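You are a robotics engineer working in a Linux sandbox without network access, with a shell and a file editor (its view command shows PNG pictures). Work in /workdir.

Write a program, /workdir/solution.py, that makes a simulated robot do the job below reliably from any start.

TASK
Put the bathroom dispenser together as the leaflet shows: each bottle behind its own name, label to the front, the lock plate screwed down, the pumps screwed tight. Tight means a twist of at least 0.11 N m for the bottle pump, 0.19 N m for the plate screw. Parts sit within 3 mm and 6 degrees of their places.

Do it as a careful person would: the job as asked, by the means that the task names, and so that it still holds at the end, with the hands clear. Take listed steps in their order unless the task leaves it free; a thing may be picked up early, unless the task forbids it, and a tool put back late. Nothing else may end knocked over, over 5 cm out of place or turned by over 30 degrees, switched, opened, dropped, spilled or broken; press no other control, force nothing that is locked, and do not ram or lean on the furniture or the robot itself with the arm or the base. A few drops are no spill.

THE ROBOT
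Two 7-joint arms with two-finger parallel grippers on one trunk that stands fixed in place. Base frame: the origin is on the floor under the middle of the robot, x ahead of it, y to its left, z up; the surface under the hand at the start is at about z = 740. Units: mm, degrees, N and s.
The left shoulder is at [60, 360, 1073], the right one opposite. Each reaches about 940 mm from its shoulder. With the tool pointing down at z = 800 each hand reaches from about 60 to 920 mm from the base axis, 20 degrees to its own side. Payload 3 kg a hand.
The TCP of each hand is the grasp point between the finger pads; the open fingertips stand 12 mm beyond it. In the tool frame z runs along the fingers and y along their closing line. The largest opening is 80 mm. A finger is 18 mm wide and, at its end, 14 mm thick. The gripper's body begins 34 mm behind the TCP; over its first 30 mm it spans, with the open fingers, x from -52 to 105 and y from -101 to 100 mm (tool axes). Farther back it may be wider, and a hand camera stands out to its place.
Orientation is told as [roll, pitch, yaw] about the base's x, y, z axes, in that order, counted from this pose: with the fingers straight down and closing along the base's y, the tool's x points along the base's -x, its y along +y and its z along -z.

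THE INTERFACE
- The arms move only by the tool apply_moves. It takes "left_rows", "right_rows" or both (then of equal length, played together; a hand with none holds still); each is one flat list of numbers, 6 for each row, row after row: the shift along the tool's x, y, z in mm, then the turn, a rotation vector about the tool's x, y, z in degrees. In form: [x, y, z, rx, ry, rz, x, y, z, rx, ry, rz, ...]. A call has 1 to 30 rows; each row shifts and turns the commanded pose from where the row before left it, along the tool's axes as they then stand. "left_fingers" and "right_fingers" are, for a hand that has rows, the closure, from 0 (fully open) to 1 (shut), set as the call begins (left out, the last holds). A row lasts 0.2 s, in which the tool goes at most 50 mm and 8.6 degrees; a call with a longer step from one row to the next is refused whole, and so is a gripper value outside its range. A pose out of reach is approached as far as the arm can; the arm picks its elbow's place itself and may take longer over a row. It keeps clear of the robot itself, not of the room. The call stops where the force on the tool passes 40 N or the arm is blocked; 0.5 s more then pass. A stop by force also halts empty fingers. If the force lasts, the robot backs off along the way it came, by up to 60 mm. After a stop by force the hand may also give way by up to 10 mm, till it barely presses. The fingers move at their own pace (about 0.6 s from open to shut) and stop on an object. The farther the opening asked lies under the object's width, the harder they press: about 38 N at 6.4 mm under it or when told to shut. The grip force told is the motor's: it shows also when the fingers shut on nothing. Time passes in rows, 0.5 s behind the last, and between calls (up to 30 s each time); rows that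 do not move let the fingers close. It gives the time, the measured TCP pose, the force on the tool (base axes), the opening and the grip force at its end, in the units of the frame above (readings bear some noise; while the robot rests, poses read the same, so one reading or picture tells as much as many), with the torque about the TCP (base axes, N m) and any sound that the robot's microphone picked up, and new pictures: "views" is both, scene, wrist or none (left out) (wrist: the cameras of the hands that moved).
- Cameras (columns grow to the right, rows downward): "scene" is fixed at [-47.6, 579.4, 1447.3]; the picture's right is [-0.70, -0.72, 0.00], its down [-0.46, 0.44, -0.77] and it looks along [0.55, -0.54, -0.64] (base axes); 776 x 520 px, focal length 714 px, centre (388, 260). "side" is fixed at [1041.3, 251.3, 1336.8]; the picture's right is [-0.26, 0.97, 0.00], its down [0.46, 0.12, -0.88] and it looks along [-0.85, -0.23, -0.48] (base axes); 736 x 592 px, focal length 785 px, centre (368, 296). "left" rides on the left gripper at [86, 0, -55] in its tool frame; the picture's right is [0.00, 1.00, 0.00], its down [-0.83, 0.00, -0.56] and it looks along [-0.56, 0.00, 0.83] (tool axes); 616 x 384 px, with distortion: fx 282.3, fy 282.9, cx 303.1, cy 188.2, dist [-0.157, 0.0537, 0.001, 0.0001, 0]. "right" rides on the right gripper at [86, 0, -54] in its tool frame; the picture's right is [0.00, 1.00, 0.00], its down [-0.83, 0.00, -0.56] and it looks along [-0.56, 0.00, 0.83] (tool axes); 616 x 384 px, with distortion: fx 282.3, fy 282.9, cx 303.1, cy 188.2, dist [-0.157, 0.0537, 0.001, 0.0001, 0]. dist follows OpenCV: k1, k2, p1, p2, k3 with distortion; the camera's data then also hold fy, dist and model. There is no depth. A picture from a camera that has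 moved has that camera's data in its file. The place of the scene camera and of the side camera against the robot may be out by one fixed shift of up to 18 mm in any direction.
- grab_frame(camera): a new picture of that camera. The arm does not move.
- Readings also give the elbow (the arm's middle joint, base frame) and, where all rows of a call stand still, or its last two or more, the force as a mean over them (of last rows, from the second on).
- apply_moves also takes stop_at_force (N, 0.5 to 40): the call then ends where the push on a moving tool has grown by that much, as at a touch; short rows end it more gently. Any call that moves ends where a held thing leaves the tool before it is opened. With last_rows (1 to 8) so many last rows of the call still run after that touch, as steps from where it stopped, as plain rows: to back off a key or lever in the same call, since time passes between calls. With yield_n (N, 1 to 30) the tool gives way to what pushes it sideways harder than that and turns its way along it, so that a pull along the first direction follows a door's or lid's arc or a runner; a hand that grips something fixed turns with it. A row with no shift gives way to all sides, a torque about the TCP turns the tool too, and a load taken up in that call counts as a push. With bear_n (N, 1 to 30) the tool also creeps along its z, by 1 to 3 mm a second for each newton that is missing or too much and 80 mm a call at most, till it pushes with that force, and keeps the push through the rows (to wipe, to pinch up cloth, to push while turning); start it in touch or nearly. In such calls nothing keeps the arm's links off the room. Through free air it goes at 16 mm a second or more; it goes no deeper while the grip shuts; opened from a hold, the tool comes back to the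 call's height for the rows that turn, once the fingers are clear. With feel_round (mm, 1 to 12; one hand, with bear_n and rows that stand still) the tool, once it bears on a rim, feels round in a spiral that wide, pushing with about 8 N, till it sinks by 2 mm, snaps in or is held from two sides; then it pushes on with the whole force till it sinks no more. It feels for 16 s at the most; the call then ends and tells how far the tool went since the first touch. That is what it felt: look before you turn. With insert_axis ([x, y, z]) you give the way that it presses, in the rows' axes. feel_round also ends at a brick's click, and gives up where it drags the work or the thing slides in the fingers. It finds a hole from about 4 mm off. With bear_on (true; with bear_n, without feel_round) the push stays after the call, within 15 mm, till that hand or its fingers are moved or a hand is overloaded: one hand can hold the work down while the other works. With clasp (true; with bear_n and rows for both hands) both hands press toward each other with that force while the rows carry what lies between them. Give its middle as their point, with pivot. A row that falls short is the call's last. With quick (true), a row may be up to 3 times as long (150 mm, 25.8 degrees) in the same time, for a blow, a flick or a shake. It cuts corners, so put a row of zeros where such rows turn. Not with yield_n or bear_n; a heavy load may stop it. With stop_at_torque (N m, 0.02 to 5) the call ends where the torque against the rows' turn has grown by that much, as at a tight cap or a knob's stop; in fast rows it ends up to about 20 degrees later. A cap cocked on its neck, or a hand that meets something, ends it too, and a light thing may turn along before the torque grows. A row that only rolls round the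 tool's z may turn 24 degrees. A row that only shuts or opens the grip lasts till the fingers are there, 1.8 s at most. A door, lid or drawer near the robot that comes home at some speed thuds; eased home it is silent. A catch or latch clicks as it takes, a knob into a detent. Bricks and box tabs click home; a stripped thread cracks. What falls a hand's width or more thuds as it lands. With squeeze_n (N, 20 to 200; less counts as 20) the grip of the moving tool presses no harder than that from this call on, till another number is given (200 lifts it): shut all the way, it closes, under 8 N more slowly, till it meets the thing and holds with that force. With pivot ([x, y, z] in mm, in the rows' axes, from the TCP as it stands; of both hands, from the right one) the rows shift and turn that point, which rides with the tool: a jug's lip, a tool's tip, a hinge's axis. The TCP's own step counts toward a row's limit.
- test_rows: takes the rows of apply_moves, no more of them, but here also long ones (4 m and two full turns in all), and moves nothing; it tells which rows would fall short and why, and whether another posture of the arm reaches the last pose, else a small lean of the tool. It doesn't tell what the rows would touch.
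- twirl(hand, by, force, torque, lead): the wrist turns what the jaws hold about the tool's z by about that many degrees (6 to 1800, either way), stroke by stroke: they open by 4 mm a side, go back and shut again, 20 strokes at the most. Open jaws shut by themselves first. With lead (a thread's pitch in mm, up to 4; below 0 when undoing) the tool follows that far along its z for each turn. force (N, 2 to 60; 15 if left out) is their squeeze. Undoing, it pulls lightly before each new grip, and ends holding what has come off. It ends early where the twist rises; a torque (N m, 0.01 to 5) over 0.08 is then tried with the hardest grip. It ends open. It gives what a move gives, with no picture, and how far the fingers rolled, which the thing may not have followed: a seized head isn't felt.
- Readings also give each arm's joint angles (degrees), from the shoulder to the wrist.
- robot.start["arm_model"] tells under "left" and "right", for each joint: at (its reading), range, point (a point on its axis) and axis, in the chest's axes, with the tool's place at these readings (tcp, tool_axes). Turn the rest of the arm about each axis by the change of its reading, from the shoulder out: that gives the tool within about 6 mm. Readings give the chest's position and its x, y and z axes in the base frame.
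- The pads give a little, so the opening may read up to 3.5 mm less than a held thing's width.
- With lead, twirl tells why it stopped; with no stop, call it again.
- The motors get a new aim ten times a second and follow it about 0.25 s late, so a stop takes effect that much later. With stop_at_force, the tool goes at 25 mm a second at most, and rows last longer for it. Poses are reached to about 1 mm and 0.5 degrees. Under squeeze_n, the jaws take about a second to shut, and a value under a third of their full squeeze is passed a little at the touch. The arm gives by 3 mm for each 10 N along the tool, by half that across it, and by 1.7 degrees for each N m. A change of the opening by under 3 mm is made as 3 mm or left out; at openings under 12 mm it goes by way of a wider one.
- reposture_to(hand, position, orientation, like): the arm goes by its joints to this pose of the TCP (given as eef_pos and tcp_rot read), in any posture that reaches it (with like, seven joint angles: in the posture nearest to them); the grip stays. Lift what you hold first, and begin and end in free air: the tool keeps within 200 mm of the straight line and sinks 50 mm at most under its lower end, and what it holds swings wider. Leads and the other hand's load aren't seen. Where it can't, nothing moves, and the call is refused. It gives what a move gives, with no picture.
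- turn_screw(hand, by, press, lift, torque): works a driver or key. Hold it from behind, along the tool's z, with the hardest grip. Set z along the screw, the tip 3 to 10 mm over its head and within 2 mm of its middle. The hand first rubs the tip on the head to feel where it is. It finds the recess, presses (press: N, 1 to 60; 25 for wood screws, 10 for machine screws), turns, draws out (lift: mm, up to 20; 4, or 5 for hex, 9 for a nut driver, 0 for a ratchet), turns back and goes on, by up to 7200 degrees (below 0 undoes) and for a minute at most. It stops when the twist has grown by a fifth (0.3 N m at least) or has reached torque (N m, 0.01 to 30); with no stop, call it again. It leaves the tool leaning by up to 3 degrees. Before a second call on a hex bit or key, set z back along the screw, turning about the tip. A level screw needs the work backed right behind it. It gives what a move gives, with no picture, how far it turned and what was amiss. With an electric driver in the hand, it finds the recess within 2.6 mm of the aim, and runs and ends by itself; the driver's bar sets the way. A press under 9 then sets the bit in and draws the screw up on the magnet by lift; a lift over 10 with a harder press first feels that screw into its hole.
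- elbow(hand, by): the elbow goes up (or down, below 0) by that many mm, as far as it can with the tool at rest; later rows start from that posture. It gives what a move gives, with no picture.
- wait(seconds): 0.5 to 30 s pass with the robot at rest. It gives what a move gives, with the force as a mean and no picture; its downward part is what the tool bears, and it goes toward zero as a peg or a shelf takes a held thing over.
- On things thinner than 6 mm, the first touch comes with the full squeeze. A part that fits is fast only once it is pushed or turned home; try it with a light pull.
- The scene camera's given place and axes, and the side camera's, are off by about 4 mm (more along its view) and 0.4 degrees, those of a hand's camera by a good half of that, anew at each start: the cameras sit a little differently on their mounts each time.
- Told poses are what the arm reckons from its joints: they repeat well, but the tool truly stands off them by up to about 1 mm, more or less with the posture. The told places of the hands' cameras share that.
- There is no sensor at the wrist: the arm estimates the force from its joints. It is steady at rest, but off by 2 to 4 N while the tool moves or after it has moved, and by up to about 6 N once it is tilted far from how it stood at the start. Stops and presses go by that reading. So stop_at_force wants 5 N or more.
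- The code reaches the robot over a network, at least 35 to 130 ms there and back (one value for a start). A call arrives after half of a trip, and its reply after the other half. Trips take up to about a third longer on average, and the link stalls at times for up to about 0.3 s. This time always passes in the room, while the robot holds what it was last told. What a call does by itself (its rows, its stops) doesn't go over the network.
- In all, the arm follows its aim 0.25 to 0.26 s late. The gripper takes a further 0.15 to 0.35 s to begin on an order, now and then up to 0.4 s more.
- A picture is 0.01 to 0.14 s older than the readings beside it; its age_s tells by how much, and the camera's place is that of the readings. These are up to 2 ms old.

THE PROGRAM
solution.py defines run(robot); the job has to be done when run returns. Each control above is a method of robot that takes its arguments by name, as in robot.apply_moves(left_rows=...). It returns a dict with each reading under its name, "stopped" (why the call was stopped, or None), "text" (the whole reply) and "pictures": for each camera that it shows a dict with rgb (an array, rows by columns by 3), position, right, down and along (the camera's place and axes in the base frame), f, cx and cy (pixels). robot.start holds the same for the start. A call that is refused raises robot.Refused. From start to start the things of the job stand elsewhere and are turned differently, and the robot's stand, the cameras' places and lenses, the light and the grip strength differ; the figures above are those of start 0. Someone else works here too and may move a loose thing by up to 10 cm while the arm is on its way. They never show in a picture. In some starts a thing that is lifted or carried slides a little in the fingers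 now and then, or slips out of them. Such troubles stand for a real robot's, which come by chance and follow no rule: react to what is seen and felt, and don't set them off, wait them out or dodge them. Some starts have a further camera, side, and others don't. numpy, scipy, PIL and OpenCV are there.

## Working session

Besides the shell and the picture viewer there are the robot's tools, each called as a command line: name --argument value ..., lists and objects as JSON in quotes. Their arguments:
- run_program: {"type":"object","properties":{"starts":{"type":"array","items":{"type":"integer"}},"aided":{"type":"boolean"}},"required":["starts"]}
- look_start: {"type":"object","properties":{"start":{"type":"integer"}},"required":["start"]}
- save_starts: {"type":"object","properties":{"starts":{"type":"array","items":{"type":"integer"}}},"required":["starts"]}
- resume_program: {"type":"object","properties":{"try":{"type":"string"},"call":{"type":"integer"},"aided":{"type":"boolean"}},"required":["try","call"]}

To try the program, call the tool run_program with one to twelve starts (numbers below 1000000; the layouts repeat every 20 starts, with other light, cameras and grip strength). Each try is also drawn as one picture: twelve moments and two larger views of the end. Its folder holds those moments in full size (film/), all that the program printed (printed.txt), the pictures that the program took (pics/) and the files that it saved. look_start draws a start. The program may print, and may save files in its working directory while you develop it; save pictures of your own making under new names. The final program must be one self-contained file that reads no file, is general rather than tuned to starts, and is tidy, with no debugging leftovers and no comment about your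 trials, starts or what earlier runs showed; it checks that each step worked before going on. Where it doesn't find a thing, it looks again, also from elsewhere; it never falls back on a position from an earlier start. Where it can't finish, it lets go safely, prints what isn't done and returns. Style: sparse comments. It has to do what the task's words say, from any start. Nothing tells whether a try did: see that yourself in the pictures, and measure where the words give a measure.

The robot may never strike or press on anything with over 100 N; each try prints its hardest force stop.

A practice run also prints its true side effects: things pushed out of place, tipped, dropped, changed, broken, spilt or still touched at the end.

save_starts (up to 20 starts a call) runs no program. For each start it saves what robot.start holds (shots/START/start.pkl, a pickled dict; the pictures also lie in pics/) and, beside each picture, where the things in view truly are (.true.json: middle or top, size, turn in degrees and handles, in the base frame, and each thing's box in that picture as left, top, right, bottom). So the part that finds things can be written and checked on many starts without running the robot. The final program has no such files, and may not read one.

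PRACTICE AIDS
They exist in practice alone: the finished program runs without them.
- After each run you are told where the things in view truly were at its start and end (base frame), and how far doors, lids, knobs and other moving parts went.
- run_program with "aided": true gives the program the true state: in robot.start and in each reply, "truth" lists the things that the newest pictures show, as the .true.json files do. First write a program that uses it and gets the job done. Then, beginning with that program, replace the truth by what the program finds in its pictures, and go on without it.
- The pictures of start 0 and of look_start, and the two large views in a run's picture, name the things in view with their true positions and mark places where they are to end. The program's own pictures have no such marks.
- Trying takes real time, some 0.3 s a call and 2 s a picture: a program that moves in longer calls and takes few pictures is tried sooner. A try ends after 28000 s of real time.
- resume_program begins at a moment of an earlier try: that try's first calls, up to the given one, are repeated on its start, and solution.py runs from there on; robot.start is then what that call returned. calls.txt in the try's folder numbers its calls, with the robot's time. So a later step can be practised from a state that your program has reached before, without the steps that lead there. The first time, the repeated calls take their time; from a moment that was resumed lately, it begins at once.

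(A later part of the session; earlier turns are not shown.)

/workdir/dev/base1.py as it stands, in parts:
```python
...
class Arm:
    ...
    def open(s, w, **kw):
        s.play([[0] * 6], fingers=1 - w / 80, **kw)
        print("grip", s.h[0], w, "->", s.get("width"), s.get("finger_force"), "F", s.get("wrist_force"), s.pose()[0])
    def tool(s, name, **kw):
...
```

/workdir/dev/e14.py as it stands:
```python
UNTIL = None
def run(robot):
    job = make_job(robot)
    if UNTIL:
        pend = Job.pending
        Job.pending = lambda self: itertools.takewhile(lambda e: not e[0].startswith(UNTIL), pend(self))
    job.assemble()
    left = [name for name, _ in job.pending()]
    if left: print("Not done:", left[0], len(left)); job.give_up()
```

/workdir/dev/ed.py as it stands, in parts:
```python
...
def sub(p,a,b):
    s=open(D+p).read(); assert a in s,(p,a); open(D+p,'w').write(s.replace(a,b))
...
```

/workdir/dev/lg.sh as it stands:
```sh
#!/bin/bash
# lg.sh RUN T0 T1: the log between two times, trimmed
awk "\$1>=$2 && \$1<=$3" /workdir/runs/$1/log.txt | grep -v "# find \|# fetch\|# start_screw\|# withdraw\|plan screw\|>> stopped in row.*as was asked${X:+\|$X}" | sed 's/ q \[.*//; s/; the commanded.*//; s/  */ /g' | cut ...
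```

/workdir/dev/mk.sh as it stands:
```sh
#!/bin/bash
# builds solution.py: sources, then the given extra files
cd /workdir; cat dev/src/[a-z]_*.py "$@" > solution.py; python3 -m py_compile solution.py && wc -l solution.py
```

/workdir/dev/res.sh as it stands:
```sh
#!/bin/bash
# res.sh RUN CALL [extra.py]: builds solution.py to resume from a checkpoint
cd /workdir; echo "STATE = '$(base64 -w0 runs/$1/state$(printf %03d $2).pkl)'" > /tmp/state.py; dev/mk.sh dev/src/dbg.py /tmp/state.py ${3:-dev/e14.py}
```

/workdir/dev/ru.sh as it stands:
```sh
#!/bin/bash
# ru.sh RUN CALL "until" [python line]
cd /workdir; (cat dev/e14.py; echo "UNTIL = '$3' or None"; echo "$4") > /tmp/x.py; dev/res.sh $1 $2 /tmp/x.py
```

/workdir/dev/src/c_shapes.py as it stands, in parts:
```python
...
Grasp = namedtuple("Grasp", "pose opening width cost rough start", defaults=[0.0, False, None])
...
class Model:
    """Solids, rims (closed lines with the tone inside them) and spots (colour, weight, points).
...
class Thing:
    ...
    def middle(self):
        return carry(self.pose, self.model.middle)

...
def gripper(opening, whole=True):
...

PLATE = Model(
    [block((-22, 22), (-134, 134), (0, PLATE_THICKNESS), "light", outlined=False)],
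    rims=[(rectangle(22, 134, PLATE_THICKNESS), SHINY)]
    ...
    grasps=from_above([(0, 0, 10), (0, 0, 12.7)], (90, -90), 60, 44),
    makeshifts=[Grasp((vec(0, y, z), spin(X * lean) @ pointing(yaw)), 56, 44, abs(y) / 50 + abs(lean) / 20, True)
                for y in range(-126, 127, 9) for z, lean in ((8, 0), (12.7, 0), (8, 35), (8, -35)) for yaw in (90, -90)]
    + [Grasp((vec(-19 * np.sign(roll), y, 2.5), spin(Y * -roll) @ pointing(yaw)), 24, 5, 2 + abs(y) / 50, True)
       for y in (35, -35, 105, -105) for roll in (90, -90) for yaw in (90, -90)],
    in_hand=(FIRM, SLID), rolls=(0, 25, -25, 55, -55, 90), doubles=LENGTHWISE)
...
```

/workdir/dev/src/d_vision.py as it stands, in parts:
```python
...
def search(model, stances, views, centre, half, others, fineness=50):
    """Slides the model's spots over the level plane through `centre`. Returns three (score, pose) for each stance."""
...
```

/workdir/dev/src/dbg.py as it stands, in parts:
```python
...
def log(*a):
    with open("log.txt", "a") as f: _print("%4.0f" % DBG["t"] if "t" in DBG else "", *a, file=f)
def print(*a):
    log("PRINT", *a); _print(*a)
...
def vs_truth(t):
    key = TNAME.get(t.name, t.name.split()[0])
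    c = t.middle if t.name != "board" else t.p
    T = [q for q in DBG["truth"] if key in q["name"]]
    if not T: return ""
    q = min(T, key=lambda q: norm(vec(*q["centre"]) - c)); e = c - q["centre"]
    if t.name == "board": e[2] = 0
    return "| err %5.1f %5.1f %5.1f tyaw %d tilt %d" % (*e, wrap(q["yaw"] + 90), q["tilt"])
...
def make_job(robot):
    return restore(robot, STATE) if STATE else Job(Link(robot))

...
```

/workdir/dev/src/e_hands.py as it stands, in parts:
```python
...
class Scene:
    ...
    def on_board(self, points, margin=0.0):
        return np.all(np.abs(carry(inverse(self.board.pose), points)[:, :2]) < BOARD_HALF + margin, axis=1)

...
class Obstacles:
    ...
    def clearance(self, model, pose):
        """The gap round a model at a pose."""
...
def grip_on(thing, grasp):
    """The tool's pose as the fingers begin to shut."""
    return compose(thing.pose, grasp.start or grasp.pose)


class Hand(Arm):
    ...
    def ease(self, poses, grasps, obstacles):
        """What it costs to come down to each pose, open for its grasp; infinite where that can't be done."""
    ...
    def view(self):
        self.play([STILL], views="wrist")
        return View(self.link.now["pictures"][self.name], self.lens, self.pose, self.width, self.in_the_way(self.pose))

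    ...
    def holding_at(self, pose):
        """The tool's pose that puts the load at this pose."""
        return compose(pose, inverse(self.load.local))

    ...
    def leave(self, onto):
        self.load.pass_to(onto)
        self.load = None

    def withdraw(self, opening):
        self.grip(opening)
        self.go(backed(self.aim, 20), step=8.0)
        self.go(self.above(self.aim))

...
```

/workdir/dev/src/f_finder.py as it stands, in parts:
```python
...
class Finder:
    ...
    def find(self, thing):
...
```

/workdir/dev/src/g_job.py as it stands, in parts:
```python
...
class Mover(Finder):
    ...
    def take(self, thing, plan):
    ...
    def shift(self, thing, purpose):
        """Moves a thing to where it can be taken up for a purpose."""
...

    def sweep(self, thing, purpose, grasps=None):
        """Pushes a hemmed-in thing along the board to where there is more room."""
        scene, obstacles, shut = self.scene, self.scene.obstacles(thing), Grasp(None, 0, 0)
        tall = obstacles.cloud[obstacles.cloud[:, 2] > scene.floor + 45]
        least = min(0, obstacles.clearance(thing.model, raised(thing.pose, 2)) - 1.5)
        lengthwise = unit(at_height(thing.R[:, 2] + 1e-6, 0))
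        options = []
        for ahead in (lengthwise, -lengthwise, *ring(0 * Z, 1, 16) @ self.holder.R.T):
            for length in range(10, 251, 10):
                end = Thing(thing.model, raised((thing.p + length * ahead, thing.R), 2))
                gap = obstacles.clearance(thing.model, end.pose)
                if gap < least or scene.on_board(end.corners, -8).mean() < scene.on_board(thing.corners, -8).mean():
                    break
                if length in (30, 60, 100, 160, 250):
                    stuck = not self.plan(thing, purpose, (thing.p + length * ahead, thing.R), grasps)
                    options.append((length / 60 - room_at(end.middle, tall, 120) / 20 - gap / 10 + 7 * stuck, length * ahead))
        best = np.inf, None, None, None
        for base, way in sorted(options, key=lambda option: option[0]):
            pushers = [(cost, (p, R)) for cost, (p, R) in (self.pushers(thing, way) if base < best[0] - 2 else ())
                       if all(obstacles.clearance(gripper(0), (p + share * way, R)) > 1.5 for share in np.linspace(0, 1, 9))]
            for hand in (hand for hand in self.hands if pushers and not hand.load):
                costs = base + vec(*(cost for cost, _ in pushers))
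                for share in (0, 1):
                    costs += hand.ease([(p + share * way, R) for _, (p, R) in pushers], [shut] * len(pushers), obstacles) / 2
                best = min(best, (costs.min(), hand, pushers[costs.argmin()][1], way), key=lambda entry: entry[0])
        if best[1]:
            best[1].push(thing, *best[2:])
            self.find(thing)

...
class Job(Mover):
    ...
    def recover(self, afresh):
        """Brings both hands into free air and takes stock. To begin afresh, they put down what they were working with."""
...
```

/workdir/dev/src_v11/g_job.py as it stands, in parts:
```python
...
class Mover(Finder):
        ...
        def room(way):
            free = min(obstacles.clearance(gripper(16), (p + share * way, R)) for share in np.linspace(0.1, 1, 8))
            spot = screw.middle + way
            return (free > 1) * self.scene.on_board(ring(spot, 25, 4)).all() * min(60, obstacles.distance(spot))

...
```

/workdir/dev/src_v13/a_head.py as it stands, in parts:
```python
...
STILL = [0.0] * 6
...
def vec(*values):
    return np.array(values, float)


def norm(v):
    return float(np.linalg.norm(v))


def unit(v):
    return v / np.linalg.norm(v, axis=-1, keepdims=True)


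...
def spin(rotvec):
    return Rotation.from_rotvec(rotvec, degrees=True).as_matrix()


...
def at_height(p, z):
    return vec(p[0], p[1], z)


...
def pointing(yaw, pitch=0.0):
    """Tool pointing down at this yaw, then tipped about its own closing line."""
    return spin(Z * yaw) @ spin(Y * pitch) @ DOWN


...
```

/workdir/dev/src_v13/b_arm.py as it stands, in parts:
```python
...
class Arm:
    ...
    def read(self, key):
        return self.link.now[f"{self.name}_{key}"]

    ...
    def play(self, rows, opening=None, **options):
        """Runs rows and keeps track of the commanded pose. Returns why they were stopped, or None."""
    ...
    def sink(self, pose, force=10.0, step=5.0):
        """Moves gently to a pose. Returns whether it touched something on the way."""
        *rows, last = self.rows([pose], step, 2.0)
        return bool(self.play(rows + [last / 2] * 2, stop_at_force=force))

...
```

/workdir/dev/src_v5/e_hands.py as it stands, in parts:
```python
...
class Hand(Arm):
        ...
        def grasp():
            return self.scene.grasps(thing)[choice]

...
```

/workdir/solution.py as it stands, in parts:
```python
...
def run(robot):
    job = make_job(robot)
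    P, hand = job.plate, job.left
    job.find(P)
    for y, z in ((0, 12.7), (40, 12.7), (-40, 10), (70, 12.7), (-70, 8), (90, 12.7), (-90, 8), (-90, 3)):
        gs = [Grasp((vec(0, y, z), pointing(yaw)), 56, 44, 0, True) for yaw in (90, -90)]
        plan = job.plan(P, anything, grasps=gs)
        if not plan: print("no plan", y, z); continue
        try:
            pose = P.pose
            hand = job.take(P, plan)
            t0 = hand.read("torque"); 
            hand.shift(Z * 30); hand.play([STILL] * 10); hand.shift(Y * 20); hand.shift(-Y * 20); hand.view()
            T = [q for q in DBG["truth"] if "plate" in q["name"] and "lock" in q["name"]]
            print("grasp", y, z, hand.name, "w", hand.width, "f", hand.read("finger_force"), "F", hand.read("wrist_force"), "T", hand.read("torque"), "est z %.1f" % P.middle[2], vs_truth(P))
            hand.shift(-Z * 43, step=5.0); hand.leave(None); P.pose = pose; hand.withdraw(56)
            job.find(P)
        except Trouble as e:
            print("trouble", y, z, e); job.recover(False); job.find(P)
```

resume_program --try "056_start91" --call 38 --aided true

```text
start 91: the program ran to its end; ended at 350 s after 169 calls; force stops 0; side effects: none; picture: runs/064_start91/film.png
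truly, at the start (base frame, mm): shampoo dispenser bottle middle [407.0, 184.0, 817.0], turned 37.0 degrees; shower gel dispenser bottle middle [568.0, 206.0, 817.0], turned -124.0 degrees; lotion dispenser bottle middle [468.0, 105.0, 817.0], turned -90.0 degrees; lock plate middle [458.0, -100.0, 764.0], turned -90.0 degrees; bottle pump middle [401.0, -305.0, 823.0], turned -90.0 degrees; bottle pump middle [463.0, -365.0, 764.0], turned 90.0 degrees; bottle pump middle [531.0, -325.0, 823.0], turned -90.0 degrees; plate screw middle [378.0, 45.0, 762.0], turned -90.0 degrees; plate screw middle [378.0, -15.0, 762.0], turned -90.0 degrees; cross screwdriver middle [378.0, -160.0, 765.0], turned -90.0 degrees; dispenser leaflet middle [739.0, -108.0, 873.0], turned -90.0 degrees; dispenser holder middle [563.0, -100.0, 811.0], turned -90.0 degrees; dispenser job board middle [478.0, -100.0, 800.0], turned -90.0 degrees
truly, at the end (base frame, mm): shampoo dispenser bottle middle [407.0, 184.0, 817.0], turned 37.0 degrees; shower gel dispenser bottle middle [568.0, 206.0, 817.0], turned -124.0 degrees; lotion dispenser bottle middle [468.0, 105.0, 817.0], turned -90.0 degrees; lock plate middle [457.0, -99.0, 764.0], turned -90.0 degrees; bottle pump middle [401.0, -305.0, 823.0], turned -90.0 degrees; bottle pump middle [463.0, -365.0, 764.0], turned 90.0 degrees; bottle pump middle [531.0, -325.0, 823.0], turned -90.0 degrees; plate screw middle [378.0, 45.0, 762.0], turned -90.0 degrees; plate screw middle [378.0, -15.0, 762.0], turned -90.0 degrees; dispenser holder middle [562.0, -100.0, 811.0], turned -90.0 degrees; dispenser job board middle [478.0, -100.0, 800.0], turned -90.0 degrees; cross screwdriver middle [378.0, -160.0, 765.0], turned -90.0 degrees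; dispenser leaflet middle [739.0, -108.0, 873.0], turned -90.0 degrees
grasp 0 12.7 left w 43.5 f 30.5 F [1.0, 0.0, -0.3] T [0.09, 0.24, 0.06] est z 808.6 | err   0.5  -0.1   0.6 tyaw 0 tilt 0
grasp 40 12.7 left w 43.5 f 30.2 F [1.1, -0.7, -0.7] T [0.21, 0.07, 0.0] est z 808.4 | err   0.4   0.4   0.4 tyaw 0 tilt 0
grasp -40 10 left w 43.7 f 29.8 F [-0.6, 0.5, -1.1] T [-0.11, 0.06, 0.13] est z 809.5 | err   0.3   0.9   0.5 tyaw 0 tilt 0
grasp 70 12.7 right w 43.5 f 30.4 F [-0.3, 0.8, -1.6] T [-0.09, 0.06, -0.04] est z 808.1 | err  -0.2  -0.1   0.1 tyaw 0 tilt 0
grasp -70 8 left w 43.7 f 30.1 F [-0.2, -0.4, -0.3] T [0.0, 0.06, 0.05] est z 808.3 | err  -0.6  -0.4   0.3 tyaw 0 tilt 0
grasp 90 12.7 right w 43.7 f 29.7 F [0.9, 1.2, -0.3] T [-0.09, 0.24, 0.12] est z 808.3 | err   0.7  -0.2   2.3 tyaw 0 tilt 1
trouble -90 8 the lock plate was not gripped well
no plan -90 3
```

```bash
cd /workdir; cat > /tmp/x2.py <<'E'
def run(robot):
    job = make_job(robot)
    P, hand = job.plate, job.left
    job.find(P)
    for y, z in ((117, 12.7), (117, 8), (108, 8), (117, 4)):
        gs = [Grasp((vec(0, y, z), pointing(yaw)), 56, 44, 0, True) for yaw in (90, -90)]
        plan = job.plan(P, anything, grasps=gs)
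        if not plan: print("no plan", y, z); continue
        try:
            pose = P.pose
            hand = job.take(P, plan)
            for k in range(3):
                hand.shift(Z * 10); hand.play([STILL] * 10); hand.view()
                print("grasp", y, z, hand.name, "w", hand.width, "f", hand.read("finger_force"), "est z %.1f" % P.middle[2], vs_truth(P))
            hand.shift(-Z * 43, step=5.0); hand.leave(None); P.pose = pose; hand.withdraw(56)
            job.find(P)
        except Trouble as e:
            print("trouble", y, z, e); job.recover(False); job.find(P)
E
dev/res.sh 056_start90 143 /tmp/x2.py
```

```text
2899 solution.py
```

resume_program --try "056_start90" --call 143 --aided true

```text
start 90: the program ran to its end; ended at 452 s after 119 calls; force stops 0; side effects: none; picture: runs/065_start90/film.png
truly, at the start (base frame, mm): shampoo dispenser bottle middle [366.0, 266.0, 817.0], turned -163.0 degrees; shower gel dispenser bottle middle [498.0, 240.0, 817.0], turned -90.0 degrees; lotion dispenser bottle middle [400.0, 158.0, 817.0], turned -26.0 degrees; lock plate middle [408.0, -50.0, 764.0], turned -90.0 degrees; bottle pump middle [351.0, -255.0, 823.0], turned -90.0 degrees; bottle pump middle [395.0, -316.0, 764.0], turned -94.0 degrees; bottle pump middle [481.0, -275.0, 823.0], turned -90.0 degrees; plate screw middle [338.0, 137.0, 753.0], turned 128.0 degrees; plate screw middle [354.0, 50.0, 753.0], turned 142.0 degrees; dispenser leaflet middle [685.0, -50.0, 873.0], turned -90.0 degrees; dispenser holder middle [513.0, -50.0, 811.0], turned -90.0 degrees; dispenser job board middle [428.0, -50.0, 800.0], turned -90.0 degrees; cross screwdriver middle [328.0, -110.0, 765.0], turned -90.0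 degrees
truly, at the end (base frame, mm): shampoo dispenser bottle middle [513.0, 20.0, 829.0], turned -90.0 degrees; shower gel dispenser bottle middle [498.0, 240.0, 817.0], turned -90.0 degrees; lotion dispenser bottle middle [513.0, -120.0, 829.0], turned -89.0 degrees; lock plate middle [417.0, -169.0, 763.0], turned -89.0 degrees; bottle pump middle [351.0, -255.0, 823.0], turned -90.0 degrees; bottle pump middle [395.0, -316.0, 764.0], turned -94.0 degrees; bottle pump middle [481.0, -275.0, 823.0], turned -90.0 degrees; plate screw middle [338.0, 137.0, 753.0], turned 128.0 degrees; plate screw middle [354.0, 50.0, 753.0], turned 142.0 degrees; dispenser holder middle [513.0, -50.0, 811.0], turned -90.0 degrees; dispenser job board middle [428.0, -50.0, 800.0], turned -90.0 degrees; cross screwdriver middle [328.0, -110.0, 765.0], turned -90.0 degrees; dispenser leaflet middle [685.0, -50.0, 873.0], turned -90.0 degrees
grasp 117 12.7 left w 43.7 f 27.1 est z 787.5 | err   0.3  -1.1  11.5 tyaw 0 tilt 10
grasp 117 12.7 left w 43.7 f 27.2 est z 797.5 | err   0.1  -2.2  16.5 tyaw 0 tilt 12
grasp 117 12.7 left w 43.7 f 27.1 est z 807.4 | err   0.8  -3.2  20.4 tyaw 0 tilt 15
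grasp 117 8 left w 43.9 f 27.0 est z 786.7 | err   0.1  -0.4  10.7 tyaw 0 tilt 10
grasp 117 8 left w 43.9 f 26.8 est z 796.9 | err   0.8  -1.2  15.9 tyaw 0 tilt 12
grasp 117 8 left w 43.9 f 26.9 est z 806.6 | err   0.2  -2.5  20.6 tyaw 0 tilt 15
grasp 108 8 left w 43.7 f 27.4 est z 786.0 | err   1.6   0.1   5.0 tyaw 1 tilt 8
grasp 108 8 left w 43.7 f 27.3 est z 796.7 | err   1.3  -0.7   4.7 tyaw 1 tilt 8
grasp 108 8 left w 43.7 f 27.6 est z 806.1 | err   1.0  -0.8   5.1 tyaw 1 tilt 8
grasp 117 4 left w 43.9 f 27.4 est z 787.0 | err  -0.3  -1.6  11.0 tyaw 1 tilt 10
grasp 117 4 left w 43.9 f 26.9 est z 797.2 | err   0.0  -2.5  16.2 tyaw 1 tilt 12
grasp 117 4 left w 43.9 f 27.3 est z 806.8 | err   0.3  -3.0  16.8 tyaw 1 tilt 13
```

```bash
cd /workdir; cat > /tmp/sl.py <<'E'
import glob,re
tot={}
for f in sorted(glob.glob('/workdir/runs/0[45]*/log.txt')):
    L=open(f,errors='ignore').read().split('\n')
    if 'call None' not in L[0]: continue
    pick=None;cl=None;out=[];n=0
    for i,l in enumerate(L):
        m=re.match(r'\s*(\d+) # pick (.*) call',l)
        if m: pick=m.group(2)
        if 'close_on ->' in l: cl=int(l.split()[0]); k=pick.split()[-1]; tot[k]=tot.get(k,0)+1; n+=1
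        if 'PRINT' in l and ('left the tool' in l or 'slipped' in l):
            r=re.search(r'row (\d+)',l); out.append('%s#%d +%ds%s'%(pick.split()[-1],n,int(l.split()[0])-cl,' row'+r.group(1) if r else ' slid'))
    print(f.split('/')[-2],n,'; '.join(out))
print(tot)
E
python /tmp/sl.py | awk 'NF>2' | tail -60; python /tmp/sl.py | wc -l
```

```text
042_start47 16 plate#3 +3s row3
043_start44 9 bottle#1 +5s row4; bottle#3 +3s row4; plate#5 +2s row3; bottle#7 +1s row3; bottle#7 +57s row5; bottle#9 +5s row9; bottle#9 +205s row10
043_start50 17 screwdriver#11 +62s row7
043_start60 2 bottle#2 +3s row1
044_start37 10 bottle#4 +7s row21
044_start60 16 bottle#4 +36s row3; screw#6 +1s row3
13Traceback (most recent call last):
  File "/tmp/sl.py", line 10, in <module>
    if 'close_on ->' in l: cl=int(l.split()[0]); k=pick.split()[-1]; tot[k]=tot.get(k,0)+1; n+=1
                                                   ^^^^^^^^^^
AttributeError: 'NoneType' object has no attribute 'split'
Traceback (most recent call last):
  File "/tmp/sl.py", line 10, in <module>
    if 'close_on ->' in l: cl=int(l.split()[0]); k=pick.split()[-1]; tot[k]=tot.get(k,0)+1; n+=1
                                                   ^^^^^^^^^^
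AttributeError: 'NoneType' object has no attribute 'split'
```

```bash
cd /workdir; sed -i "s/pick=None;cl=None/pick='x ?';cl=0/" /tmp/sl.py; python /tmp/sl.py | awk 'NF>2' | tail -40; python /tmp/sl.py | wc -l
```

```text
042_start47 16 plate#3 +3s row3
043_start44 9 bottle#1 +5s row4; bottle#3 +3s row4; plate#5 +2s row3; bottle#7 +1s row3; bottle#7 +57s row5; bottle#9 +5s row9; bottle#9 +205s row10
043_start50 17 screwdriver#11 +62s row7
043_start60 2 bottle#2 +3s row1
044_start37 10 bottle#4 +7s row21
044_start60 16 bottle#4 +36s row3; screw#6 +1s row3
046_start37 20 ?#5 +2s row3; ?#16 +27s row5
046_start44 6 ?#5 +4s row11
046_start60 16 ?#10 +3s row6
047_start37 6 ?#6 +56s row4
047_start44 8 ?#5 +76s slid; ?#7 +15s row4
047_start60 20 ?#8 +18s row8
049_start37 9 screwdriver#9 +17s row8
049_start60 16 pump#14 +3s row5
049_start72 4 bottle#2 +2s row5; bottle#3 +73s row5
050_start37 8 bottle#2 +3s row5; bottle#3 +5s row12; plate#5 +3s row4
050_start60 8 screwdriver#8 +20s row15
050_start72 14 plate#3 +2s row3; screw#11 +66s slid
050_start74 22 bottle#1 +7s row22; bottle#3 +8s row30; plate#8 +4s row15
051_start72 8 screwdriver#8 +19s row8
051_start79 21 screwdriver#7 +8s row28; screwdriver#9 +3s row6; screwdriver#10 +4s row10
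053_start83 18 screwdriver#8 +19s row21; screwdriver#10 +4s row7; screwdriver#13 +19s row1
053_start84 20 screwdriver#8 +24s row11; screwdriver#11 +22s slid; screwdriver#12 +12s row13; screwdriver#13 +29s slid
053_start85 14 bottle#4 +4s row10
053_start86 15 pump#13 +6s row19
053_start87 15 pump#13 +19s slid
053_start89 21 bottle#1 +2s row3; bottle#1 +17s slid; screw#7 +6s row23; screwdriver#10 +8s row28; screwdriver#12 +59s row6
056_start90 3 plate#3 +3s row10
056_start92 16 bottle#4 +8s row26
056_start93 18 bottle#2 +4s row9; bottle#5 +8s row27
056_start95 24 bottle#4 +9s row30; screwdriver#10 +61s row7; pump#16 +5s row16; pump#17 +4s row14
056_start97 20 plate#3 +3s row3; screw#7 +3s row5; screwdriver#12 +10s row8; screwdriver#14 +3s row4
056_start99 14 screwdriver#8 +92s slid; screwdriver#8 +252s slid
{'bottle': 174, 'plate': 57, 'screw': 111, 'screwdriver': 163, 'pump': 192, '?': 99}
62
```

```bash
cd /workdir; cat > /tmp/e.py <<'E'
exec(open('/workdir/dev/ed.py').read())
sub('c_shapes.py','''    makeshifts=[Grasp((vec(0, y, z), spin(X * lean) @ pointing(yaw)), 56, 44, abs(y) / 50 + abs(lean) / 20, True)
                for y in range(-126, 127, 9) for z, lean in ((8, 0), (12.7, 0), (8, 35), (8, -35)) for yaw in (90, -90)]
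''','''    makeshifts=[grasp for grasp in PLATE_GRIPS if abs(grasp.pose[0][1]) < 85]
''')
sub('c_shapes.py','''for y in (35, -35, 105, -105) for roll''','''for y in (35, -35, 75, -75) for roll''')
sub('c_shapes.py','''PLATE = Model(
''','''# Gripped near an end, the plate can be dragged but not lifted.
PLATE_GRIPS = [Grasp((vec(0, y, z), spin(X * lean) @ pointing(yaw)), 56, 44, abs(y) / 50 + abs(lean) / 20, True)
               for y in range(-126, 127, 9) for z, lean in ((8, 0), (12.7, 0), (8, 35), (8, -35)) for yaw in (90, -90)]
PLATE = Model(
''')
sub('g_job.py','''    def sweep(self, thing, purpose, grasps=None):
        """Pushes a hemmed-in thing along the board to where there is more room."""
''','''    def haul(self, plate):
        """Drags the plate lengthwise toward the open, left part of the board. Returns whether that could be done."""
        obstacles, ahead = self.scene.obstacles(plate), unit(at_height(plate.R[:, 1] * np.sign(plate.R[1, 1]), 0))

        def way_with(grasp):
            p, R = grip_on(plate, grasp)
            for way in np.outer(range(5, 206, 5), ahead):
                if (obstacles.clearance(gripper(grasp.opening), (p + way + 3 * Z, R)) < 3
                        or obstacles.clearance(PLATE, (plate.p + way + 18 * Z, plate.R)) < -2
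                        or not self.scene.on_board((plate.middle + way + 100 * ahead)[None])):
                    break
            return way - 5 * ahead

        def purpose(hand, grasp):
            (p, R), way = grip_on(plate, grasp), way_with(grasp)
            return 20 - norm(way) / 10 + hand.ease([(p + way + 3 * Z, R)], [grasp], obstacles)[0] if norm(way) > 9 else np.inf

        plan = self.plan(plate, purpose, grasps=PLATE_GRIPS)
        if plan:
            goal = plate.p + way_with(plan.grasp) + 3 * Z, plate.R
            hand = self.take(plate, plan)
            hand.sink(hand.holding_at(goal), 15)
            hand.leave(None)
            hand.withdraw(plan.grasp.opening)
            self.find(plate)
        return bool(plan)

    def sweep(self, thing, purpose, grasps=None):
        """Pushes a hemmed-in thing along the board to where there is more room."""
        if thing is self.plate and self.haul(thing):
            return
''')
E
python /tmp/e.py; dev/ru.sh 056_start90 143 "put in the" "TRIES = 6"
```

```text
2923 solution.py
```

resume_program --try "056_start90" --call 143 --aided true

```text
start 90: the program ran to its end; ended at 849 s after 269 calls; force stops 0; side effects: none; picture: runs/066_start90/film.png
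truly, at the start (base frame, mm): shampoo dispenser bottle middle [366.0, 266.0, 817.0], turned -163.0 degrees; shower gel dispenser bottle middle [498.0, 240.0, 817.0], turned -90.0 degrees; lotion dispenser bottle middle [400.0, 158.0, 817.0], turned -26.0 degrees; lock plate middle [408.0, -50.0, 764.0], turned -90.0 degrees; bottle pump middle [351.0, -255.0, 823.0], turned -90.0 degrees; bottle pump middle [395.0, -316.0, 764.0], turned -94.0 degrees; bottle pump middle [481.0, -275.0, 823.0], turned -90.0 degrees; plate screw middle [338.0, 137.0, 753.0], turned 128.0 degrees; plate screw middle [354.0, 50.0, 753.0], turned 142.0 degrees; dispenser leaflet middle [685.0, -50.0, 873.0], turned -90.0 degrees; dispenser holder middle [513.0, -50.0, 811.0], turned -90.0 degrees; dispenser job board middle [428.0, -50.0, 800.0], turned -90.0 degrees; cross screwdriver middle [328.0, -110.0, 765.0], turned -90.0 degrees
truly, at the end (base frame, mm): shampoo dispenser bottle middle [513.0, 20.0, 829.0], turned -90.0 degrees; shower gel dispenser bottle middle [513.0, -50.0, 829.0], turned -89.0 degrees; lotion dispenser bottle middle [513.0, -120.0, 829.0], turned -89.0 degrees; lock plate middle [325.0, -283.0, 755.0], turned -10.0 degrees; bottle pump middle [351.0, -255.0, 823.0], turned -90.0 degrees; bottle pump middle [386.0, -338.0, 764.0], turned 71.0 degrees; bottle pump middle [481.0, -275.0, 823.0], turned -90.0 degrees; plate screw middle [337.0, 138.0, 753.0], turned 81.0 degrees; plate screw middle [354.0, 50.0, 753.0], turned 142.0 degrees
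Could not take the lock plate: no hand can get at the lock plate.
Could not take the lock plate: the lock plate is not where it was.
Could not take the lock plate: the lock plate is not where it was.
Could not lay the lock plate: the left arm was stopped: stopped in row 14 (right hand): the held thing left the tool; the commanded pose is now the measured one.
Could not take the lock plate: no hand can get at the lock plate.
Could not take the lock plate: no hand can get at the lock plate.
Could not take the lock plate: no hand can get at the lock plate.
Not done: take the lock plate 2
```

```bash
cd /workdir; W=190 X="settle" dev/lg.sh 066_start90 260 640 | grep -v "pump\|holder\|bottle\|gel\| view\|is_caught\|shut" | head -90
```

```text
 269 fit lock plate m1.00 v45 [ 415.2 -169. 760.7] yaw 0.3 tilt 4.7 d [ 0. -0. 0.] 0.1 | err 0.2 0.7 0.2 tyaw 0 tilt 5
 269 plan lock plate None 0.0s
 269 # shift lock plate call 151
 269 plan lock plate None 0.0s
 269 # shift lock plate call 151
 269 plan lock plate None 0.0s
 269 # sweep lock plate call 151
 276 # pick lock plate call 152
 281 fit lock plate m1.00 v46 [ 415.7 -168.9 760.7] yaw 0.5 tilt 4.7 d [0.5 0.2 0. ] 0.2 | err 0.8 0.9 0.2 tyaw 0 tilt 5
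 283 fit lock plate m1.00 v47 [ 415.8 -169.3 760.7] yaw 0.5 tilt 4.7 d [ 0.1 -0.4 0. ] 0.0 | err 0.8 0.5 0.2 tyaw 0 tilt 5
 286 sink -> False l [415.3 -53.9 783.3] [-0.4, 4.4, -89.5] F [0.2, 0.4, 1.8] Tz 0.16 w 55.9
 288 close_on -> None l [415.5 -53.6 783.3] [-0.1, 4.8, -89.5] F [1.1, 2.0, 0.2] Tz 0.04 w 43.7
 290 sink -> False l [415.9 -28.7 787.5] [-0.5, 4.9, -89.7] F [0.8, -0.7, -0.2] Tz -0.03 w 43.7
 303 fit lock plate m0.52 v48 [ 415.7 -143.2 764.6] yaw 0.5 tilt 4.9 d [-0.7 0.9 0. ] 0.2 | err -0.2 0.6 3.1 tyaw 0 tilt 5
 303 plan lock plate None 0.0s
 303 PRINT Could not take the lock plate: no hand can get at the lock plate.
 312 @ unwind right [-62. -24. 88. 127. 23. 74. -18.] -> [-28. -30. -0. 145. -0. 64. -28.] [ 400. -540. 1090.]
 322 ===== take the lock plate call 183
 322 # take_plate call 183
 325 fit lock plate m0.47 v50 [ 415.4 -143. 764.6] yaw 0.5 tilt 4.9 d [-0.3 0.2 0. ] 0.0 | err -0.6 0.8 3.1 tyaw 0 tilt 5
 325 plan lock plate None 0.0s
 325 # shift lock plate call 185
 325 # pick lock plate call 185
 337 fit lock plate m0.37 v51 [ 415.9 -142.9 764.6] yaw 1.4 tilt 4.9 d [0.4 0.1 0. ] 0.9 | err -0.1 0.9 3.1 tyaw 0 tilt 5
 337 fit lock plate m0.46 v51 [ 417.8 -212.5 758.6] yaw 1.6 tilt 4.9 d [0.3 0.1 0. ] 0.2 | err 1.8 -68.7 -2.9 tyaw 0 tilt 5
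 337 PRINT Could not take the lock plate: the lock plate is not where it was.
 352 ===== take the lock plate call 200
 352 # take_plate call 200
 355 fit lock plate m0.48 v53 [ 415.5 -143.2 764.6] yaw 0.6 tilt 4.9 d [ 0.1 -0.2 0. ] 0.0 | err -0.4 0.6 3.1 tyaw 0 tilt 5
 363 fit lock plate m0.56 v54 [ 417.8 -144.1 764.6] yaw -7.9 tilt 4.9 d [ 2.3 -0.9 0. ] 8.5 | err 1.8 -0.3 3.1 tyaw 0 tilt 5
 363 fit lock plate m0.58 v54 [ 409.9 -212.7 758.6] yaw -6.0 tilt 4.9 d [1.8 0.5 0. ] 1.9 | err -6.1 -68.9 -2.9 tyaw 0 tilt 5
 374 @ elbow right [-20. -48. 74. 157. 46. 46. 44.] 1303.9 -> [ 16. -21. 32. 160. -5. 35. 80.] 1393.0
 377 # spot lock plate call 211
 377 fit lock plate m0.24 v55,56,57 [510.7 -50.4 871.8] yaw 0.8 tilt 0.0 d [-2.9 -0.9 -0. ] 0.6 | err 94.7 93.6 110.3 tyaw 0 tilt 5
 377 fit lock plate m0.56 v55,56,57 [ 415.6 -144.6 761.8] yaw 0.5 tilt 0.0 d [0.7 5.4 0. ] 0.5 | err -0.4 -0.6 0.3 tyaw 0 tilt 5
 377 fit lock plate m1.00 v55,56,57 [ 415.7 -143.8 761.9] yaw 0.2 tilt 5.1 d [0.7 6.2 0.1] 5.1 | err -0.3 0.4 0.4 tyaw 0 tilt 5
 405 fit lock plate m1.00 v58 [ 415.7 -143.7 761.9] yaw 0.2 tilt 5.1 d [0.1 0.1 0. ] 0.0 | err -0.3 0.5 0.4 tyaw 0 tilt 5
 405 plan lock plate None 0.0s
 405 # shift lock plate call 213
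 405 # pick lock plate call 213
 416 fit lock plate m1.00 v59 [ 415.9 -144.1 761.9] yaw 0.2 tilt 5.1 d [ 0.2 -0.4 0. ] 0.0 | err -0.1 0.1 0.4 tyaw 0 tilt 5
 418 fit lock plate m0.97 v60 [ 415.7 -143.5 761.9] yaw 0.2 tilt 5.1 d [-0.2 0.6 0. ] 0.0 | err -0.3 0.7 0.4 tyaw 0 tilt 5
 423 sink -> False r [415.5 -61.5 763.7] [-0.2, 5.4, 90.4] F [0.7, 0.6, 0.7] Tz 0.19 w 55.7
 425 close_on -> None r [415.2 -62.2 763. ] [0.1, 5.2, 90.1] F [-0.7, 2.8, 0.7] Tz 0.12 w 43.7
 426 # set_down right call 224
 426 low way [415.3 -62.1 888.5] [350.7 99.1 888.5] [350.7 99.1 929.8] [315.7 159.8 929.8] [315.7 159.8 795.8]
 438 sink -> False r [316.1 159.9 775.9] [0.1, 0.2, -179.7] F [1.7, 2.7, -0.8] Tz 0.01 w 43.7
 440 sink -> False r [316. 161.7 766.5] [0.0, 0.4, -179.5] F [-0.6, 4.4, 5.4] Tz 0.02 w 43.7
 440 lower -> -3.7 r [316. 161.7 766.5] [0.0, 0.4, -179.5] F [-0.6, 4.4, 5.4] Tz 0.02 w 43.7
 454 fit lock plate m0.39 v61 [395.9 165.5 761.8] yaw 89.9 tilt 0.0 d [-1.3 5.3 0. ] 0.4 | err -0.1 0.5 12.3 tyaw 90 tilt 0
 461 fit lock plate m0.42 v62 [398. 161.4 761.8] yaw 89.8 tilt 0.0 d [0.8 1.3 0. ] 0.5 | err 2.0 -3.6 12.3 tyaw 90 tilt 0
 461 fit lock plate m0.44 v62 [474.6 161.3 761.8] yaw 89.9 tilt 0.0 d [-7.4 0.1 0. ] 0.1 | err 78.6 -3.7 12.3 tyaw 90 tilt 0
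 461 fit lock plate m0.48 v62 [411.1 161.4 761.8] yaw 90.0 tilt 0.0 d [-0.9 0. 0. ] 0.2 | err 15.1 -3.6 12.3 tyaw 90 tilt 0
 478 sink -> False l [497.8 239. 853.3] [0.0, 0.0, -90.1] F [0.6, 1.3, 1.7] Tz 0.07 w 65.8
 480 close_on -> None l [497.8 239.1 853.4] [0.0, 0.0, -90.1] F [0.6, 1.4, 1.7] Tz 0.07 w 49.9
 481 # hover call 250
 481 low way [497.9 239. 883.3] [392.5 -49.9 883.3] [392.5 -49.9 919.3] [512.5 -49.9 919.3] [512.5 -49.9 919.3]
 500 sink -> False l [512.5 -50.2 868.5] [-0.1, -0.1, -89.4] F [2.0, -1.7, 2.5] Tz 0.08 w 49.9
 502 sink -> True l [513. -50.4 865.4] [-0.3, 0.2, -89.3] F [2.2, -0.3, 1.5] Tz 0.09 w 49.9
 502 lower -> 0.7 l [513. -50.4 865.4] [-0.3, 0.2, -89.3] F [2.2, -0.3, 1.5] Tz 0.09 w 49.9
 508 ===== take the lock plate call 267
 508 # take_plate call 267
 511 fit lock plate m0.25 v70 [412.9 165.1 761.8] yaw 89.8 tilt 0.0 d [1.8 3.7 0. ] 0.2 | err 16.9 0.1 12.3 tyaw 90 tilt 0
 511 fit lock plate m0.39 v70 [400.2 165.4 761.8] yaw 89.6 tilt 0.0 d [-10.9 4. 0. ] 0.4 | err 4.2 0.4 12.3 tyaw 90 tilt 0
 517 fit lock plate m0.55 v71 [410.3 161.6 761.8] yaw 90.1 tilt 0.0 d [-0.8 0.2 0. ] 0.1 | err 14.3 -3.4 12.3 tyaw 90 tilt 0
 517 plan lock plate ('2.50', 'right', 'yaw -180') 0.2s
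 517 plan lock plate ('2.50', 'right', 'yaw -180') 0.2s
 526 # pick lock plate call 273
 534 fit lock plate m0.43 v72 [405.8 164.1 761.8] yaw 89.3 tilt 0.0 d [-4.5 2.5 0. ] 0.8 | err 9.8 -0.9 12.3 tyaw 90 tilt 0
 534 fit lock plate m0.46 v72 [467.9 164.8 761.8] yaw 89.0 tilt 0.0 d [-3.7 1.3 0. ] 0.1 | err 71.9 -0.2 12.3 tyaw 90 tilt 0
 534 PRINT Could not take the lock plate: the lock plate is not where it was.
 551 ===== take the lock plate call 288
 551 # take_plate call 288
 559 fit lock plate m0.26 v74 [412.2 165.4 761.8] yaw 89.8 tilt 0.0 d [1.8 3.7 0. ] 0.4 | err 16.2 0.4 12.3 tyaw 90 tilt 0
 559 fit lock plate m0.38 v74 [400.6 165.6 761.8] yaw 89.6 tilt 0.0 d [-9.7 4. 0. ] 0.5 | err 4.6 0.6 12.3 tyaw 90 tilt 0
 559 fit lock plate m0.39 v74 [463.8 165.6 761.8] yaw 90.0 tilt 0.0 d [7.2 0.4 0. ] 0.4 | err 67.8 0.6 12.3 tyaw 90 tilt 0
 564 fit lock plate m0.53 v75 [410.4 161.4 761.8] yaw 90.1 tilt 0.0 d [ 0.1 -0.2 0. ] 0.1 | err 14.4 -3.6 12.3 tyaw 90 tilt 0
 578 # spot lock plate call 299
 578 fit lock plate m0.30 v76,77,78 [399.1 164.9 761.8] yaw -90.0 tilt 0.0 d [ 0.2 -2.2 0. ] 0.0 | err 3.1 -0.1 12.3 tyaw 90 tilt 0
 578 fit lock plate m0.99 v76,77,78 [396.5 165.4 749.8] yaw -90.1 tilt 0.0 d [-2.4 1.2 0. ] 0.1 | err 0.5 0.4 0.3 tyaw 90 tilt 0
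 581 fit lock plate m0.98 v79 [396.6 165.5 749.8] yaw -90.1 tilt 0.0 d [0. 0.1 0. ] 0.0 | err 0.6 0.5 0.3 tyaw 90 tilt 0
 581 plan lock plate ('3.31', 'right', 'yaw -0') 0.1s
 581 plan lock plate ('3.31', 'right', 'yaw -0') 0.1s
 586 # pick lock plate call 302
 592 fit lock plate m1.00 v80 [396.6 165. 749.8] yaw -90.3 tilt 0.0 d [ 0. -0.5 0. ] 0.1 | err 0.6 0.0 0.3 tyaw 90 tilt 0
 594 fit lock plate m1.00 v81 [396.6 165.5 749.8] yaw -90.2 tilt 0.0 d [-0. 0.4 0. ] 0.0 | err 0.6 0.5 0.3 tyaw 90 tilt 0
 597 sink -> False r [396.6 165.5 762.2] [0.0, 0.2, -0.4] F [0.9, 0.8, -0.9] Tz 0.19 w 59.8
 599 close_on -> None r [397.1 165.1 762.3] [-0.2, -0.2, -0.4] F [2.0, 1.3, -0.1] Tz 0.21 w 43.4
 600 ===== lay the lock plate call 312
 600 # lay_plate call 312
```

View /workdir/runs/066_start90/film.png

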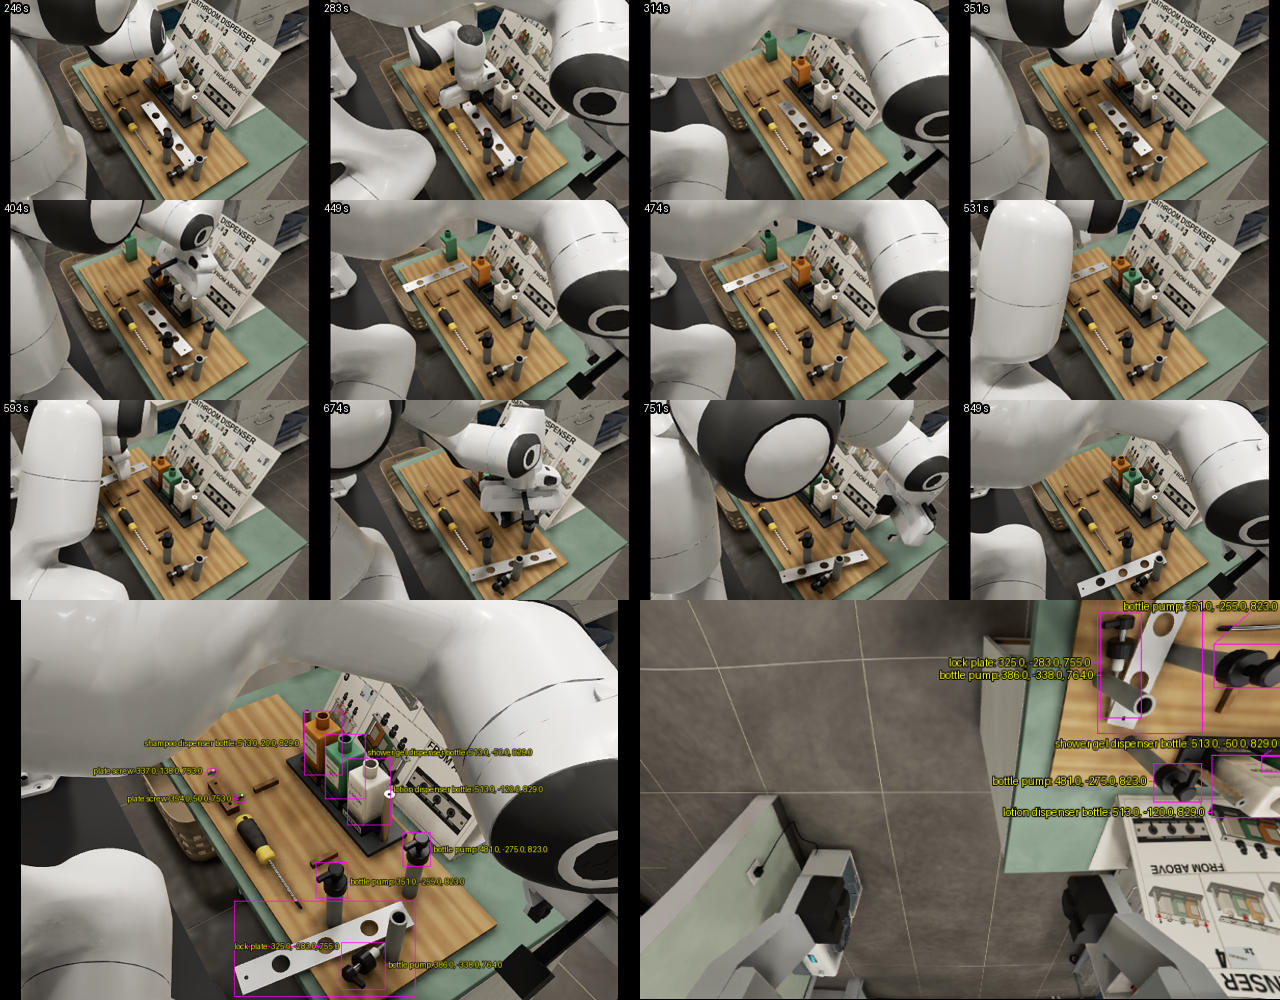

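```bash
cd /workdir; W=190 X="settle" dev/lg.sh 066_start90 600 850 | grep -v "pump\|holder\|bottle\|gel\| view\|is_caught\|shut" | head -50; grep -a ===== runs/066_start90/log.txt | tail -4
```

```text
 600 ===== lay the lock plate call 312
 600 # lay_plate call 312
 611 @ elbow left [-54. -60. 97. 124. 65. 54. 9.] 1225.0 -> [-87. -16. 134. 130. 1. 30. 49.] 1361.1
 617 >> heard: thud
 617 >> stopped in row 14 (right hand): the held thing left the tool
 617 PRINT Could not lay the lock plate: the left arm was stopped: stopped in row 14 (right hand): the held thing left the tool
 625 @ unwind left [-136. 61. 126. 139. -45. 88. 12.] -> [-28. -30. 0. 145. 0. 65. -28.] [ 400. 540. 1090.]
 637 ===== take the lock plate call 330
 637 # take_plate call 330
 650 # spot lock plate call 336
 650 fit lock plate m0.48 v84,85,86 [ 416.6 -308.5 761.8] yaw 74.4 tilt 0.0 d [-1.6 2.6 0. ] 0.6 | err 1.6 0.5 5.3 tyaw 74 tilt 163
 650 fit lock plate m0.55 v84,85,86 [ 413.7 -309.3 749.8] yaw 74.2 tilt 0.0 d [-1.7 -1.1 0. ] 0.8 | err -1.3 -0.3 -6.7 tyaw 74 tilt 163
 650 fit lock plate m1.00 v84,85,86 [ 414.9 -310.3 756.4] yaw 74.4 tilt 16.4 d [-3.4 0.7 -5.4] 16.4 | err 0.1 -0.6 -0.2 tyaw 74 tilt 163
 675 fit lock plate m0.53 v87 [ 416.3 -309. 749.8] yaw 75.0 tilt 0.0 d [2.6 0.3 0. ] 0.8 | err 1.3 0.0 -6.7 tyaw 74 tilt 163
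 675 plan lock plate None 0.0s
 675 # shift lock plate call 338
 675 plan lock plate None 0.0s
 675 # shift lock plate call 338
 675 plan lock plate None 0.0s
 675 # sweep lock plate call 338
 675 # push lock plate call 338
 693 fit lock plate m0.49 v88 [ 414.3 -308.7 749.8] yaw 75.5 tilt 0.0 d [-2. 0.3 0. ] 0.5 | err -0.7 0.3 -6.7 tyaw 74 tilt 163
 698 sink -> False r [ 560.7 -368. 769.9] [0.1, 0.1, 67.4] F [-0.9, 1.7, 0.0] Tz 0.21 w 0.0
 700 sink -> False r [ 560.9 -368. 763.3] [0.1, 0.1, 67.4] F [-1.2, 1.6, -0.2] Tz 0.18 w 0.0
 702 sink -> False r [ 529.1 -355.1 763.6] [0.1, 0.1, 67.4] F [0.8, 1.4, -0.2] Tz 0.07 w 0.0
 708 fit lock plate m0.81 v89 [ 390.8 -298.7 749.8] yaw 74.5 tilt 0.0 d [ 4.2 -1.7 0. ] 1.1 | err -0.2 0.3 -5.7 tyaw 74 tilt 165
 708 fit lock plate m0.87 v89 [ 323.5 -280. 749.8] yaw 74.4 tilt 0.0 d [ 0.1 -0. 0. ] 0.1 | err -67.5 19.0 -5.7 tyaw 74 tilt 165
 708 plan lock plate None 0.0s
 708 PRINT Could not take the lock plate: no hand can get at the lock plate.
 722 ===== take the lock plate call 362
 722 # take_plate call 362
 725 fit lock plate m0.80 v91 [ 390.9 -299. 749.8] yaw 74.5 tilt 0.0 d [ 0.1 -0.3 0. ] 0.0 | err -0.1 0.0 -5.7 tyaw 74 tilt 165
 725 fit lock plate m0.92 v91 [ 323.1 -280.1 749.8] yaw 74.4 tilt 0.0 d [-0.3 0.1 0. ] 0.0 | err -67.9 18.9 -5.7 tyaw 74 tilt 165
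 725 plan lock plate None 0.0s
 725 # shift lock plate call 364
 725 plan lock plate None 0.0s
 725 # shift lock plate call 364
 725 plan lock plate None 0.0s
 725 # sweep lock plate call 364
 725 # push lock plate call 364
 753 fit lock plate m0.63 v92 [ 386.8 -297.6 749.8] yaw 74.9 tilt 0.0 d [-4.1 1.4 0. ] 0.4 | err -4.2 1.4 -5.7 tyaw 74 tilt 165
 758 sink -> False r [ 531.2 -356.8 772.4] [0.1, -20.0, 157.7] F [0.7, -0.4, -0.9] Tz 0.12 w 0.0
 760 sink -> False r [ 530.9 -356.7 766.5] [0.1, -20.0, 157.7] F [-0.1, 2.0, 1.3] Tz 0.23 w 0.0
 762 sink -> False r [ 499.3 -344. 766.4] [0.1, -20.0, 157.7] F [1.4, 1.5, 0.5] Tz 0.25 w 0.0
 766 fit lock plate m0.47 v93 [ 360.8 -289.7 749.8] yaw 76.5 tilt 0.0 d [ 1.6 -3.2 0. ] 1.7 | err -1.2 1.3 -5.7 tyaw 76 tilt 166
 766 fit lock plate m0.50 v93 [ 427.8 -305.3 749.8] yaw 77.1 tilt 0.0 d [-14.6 4. 0. ] 0.6 | err 65.8 -14.3 -5.7 tyaw 76 tilt 166
 766 plan lock plate None 0.0s
 766 PRINT Could not take the lock plate: no hand can get at the lock plate.
 781 ===== take the lock plate call 387
 781 # take_plate call 387
 600 ===== lay the lock plate call 312
 637 ===== take the lock plate call 330
 722 ===== take the lock plate call 362
 781 ===== take the lock plate call 387
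```

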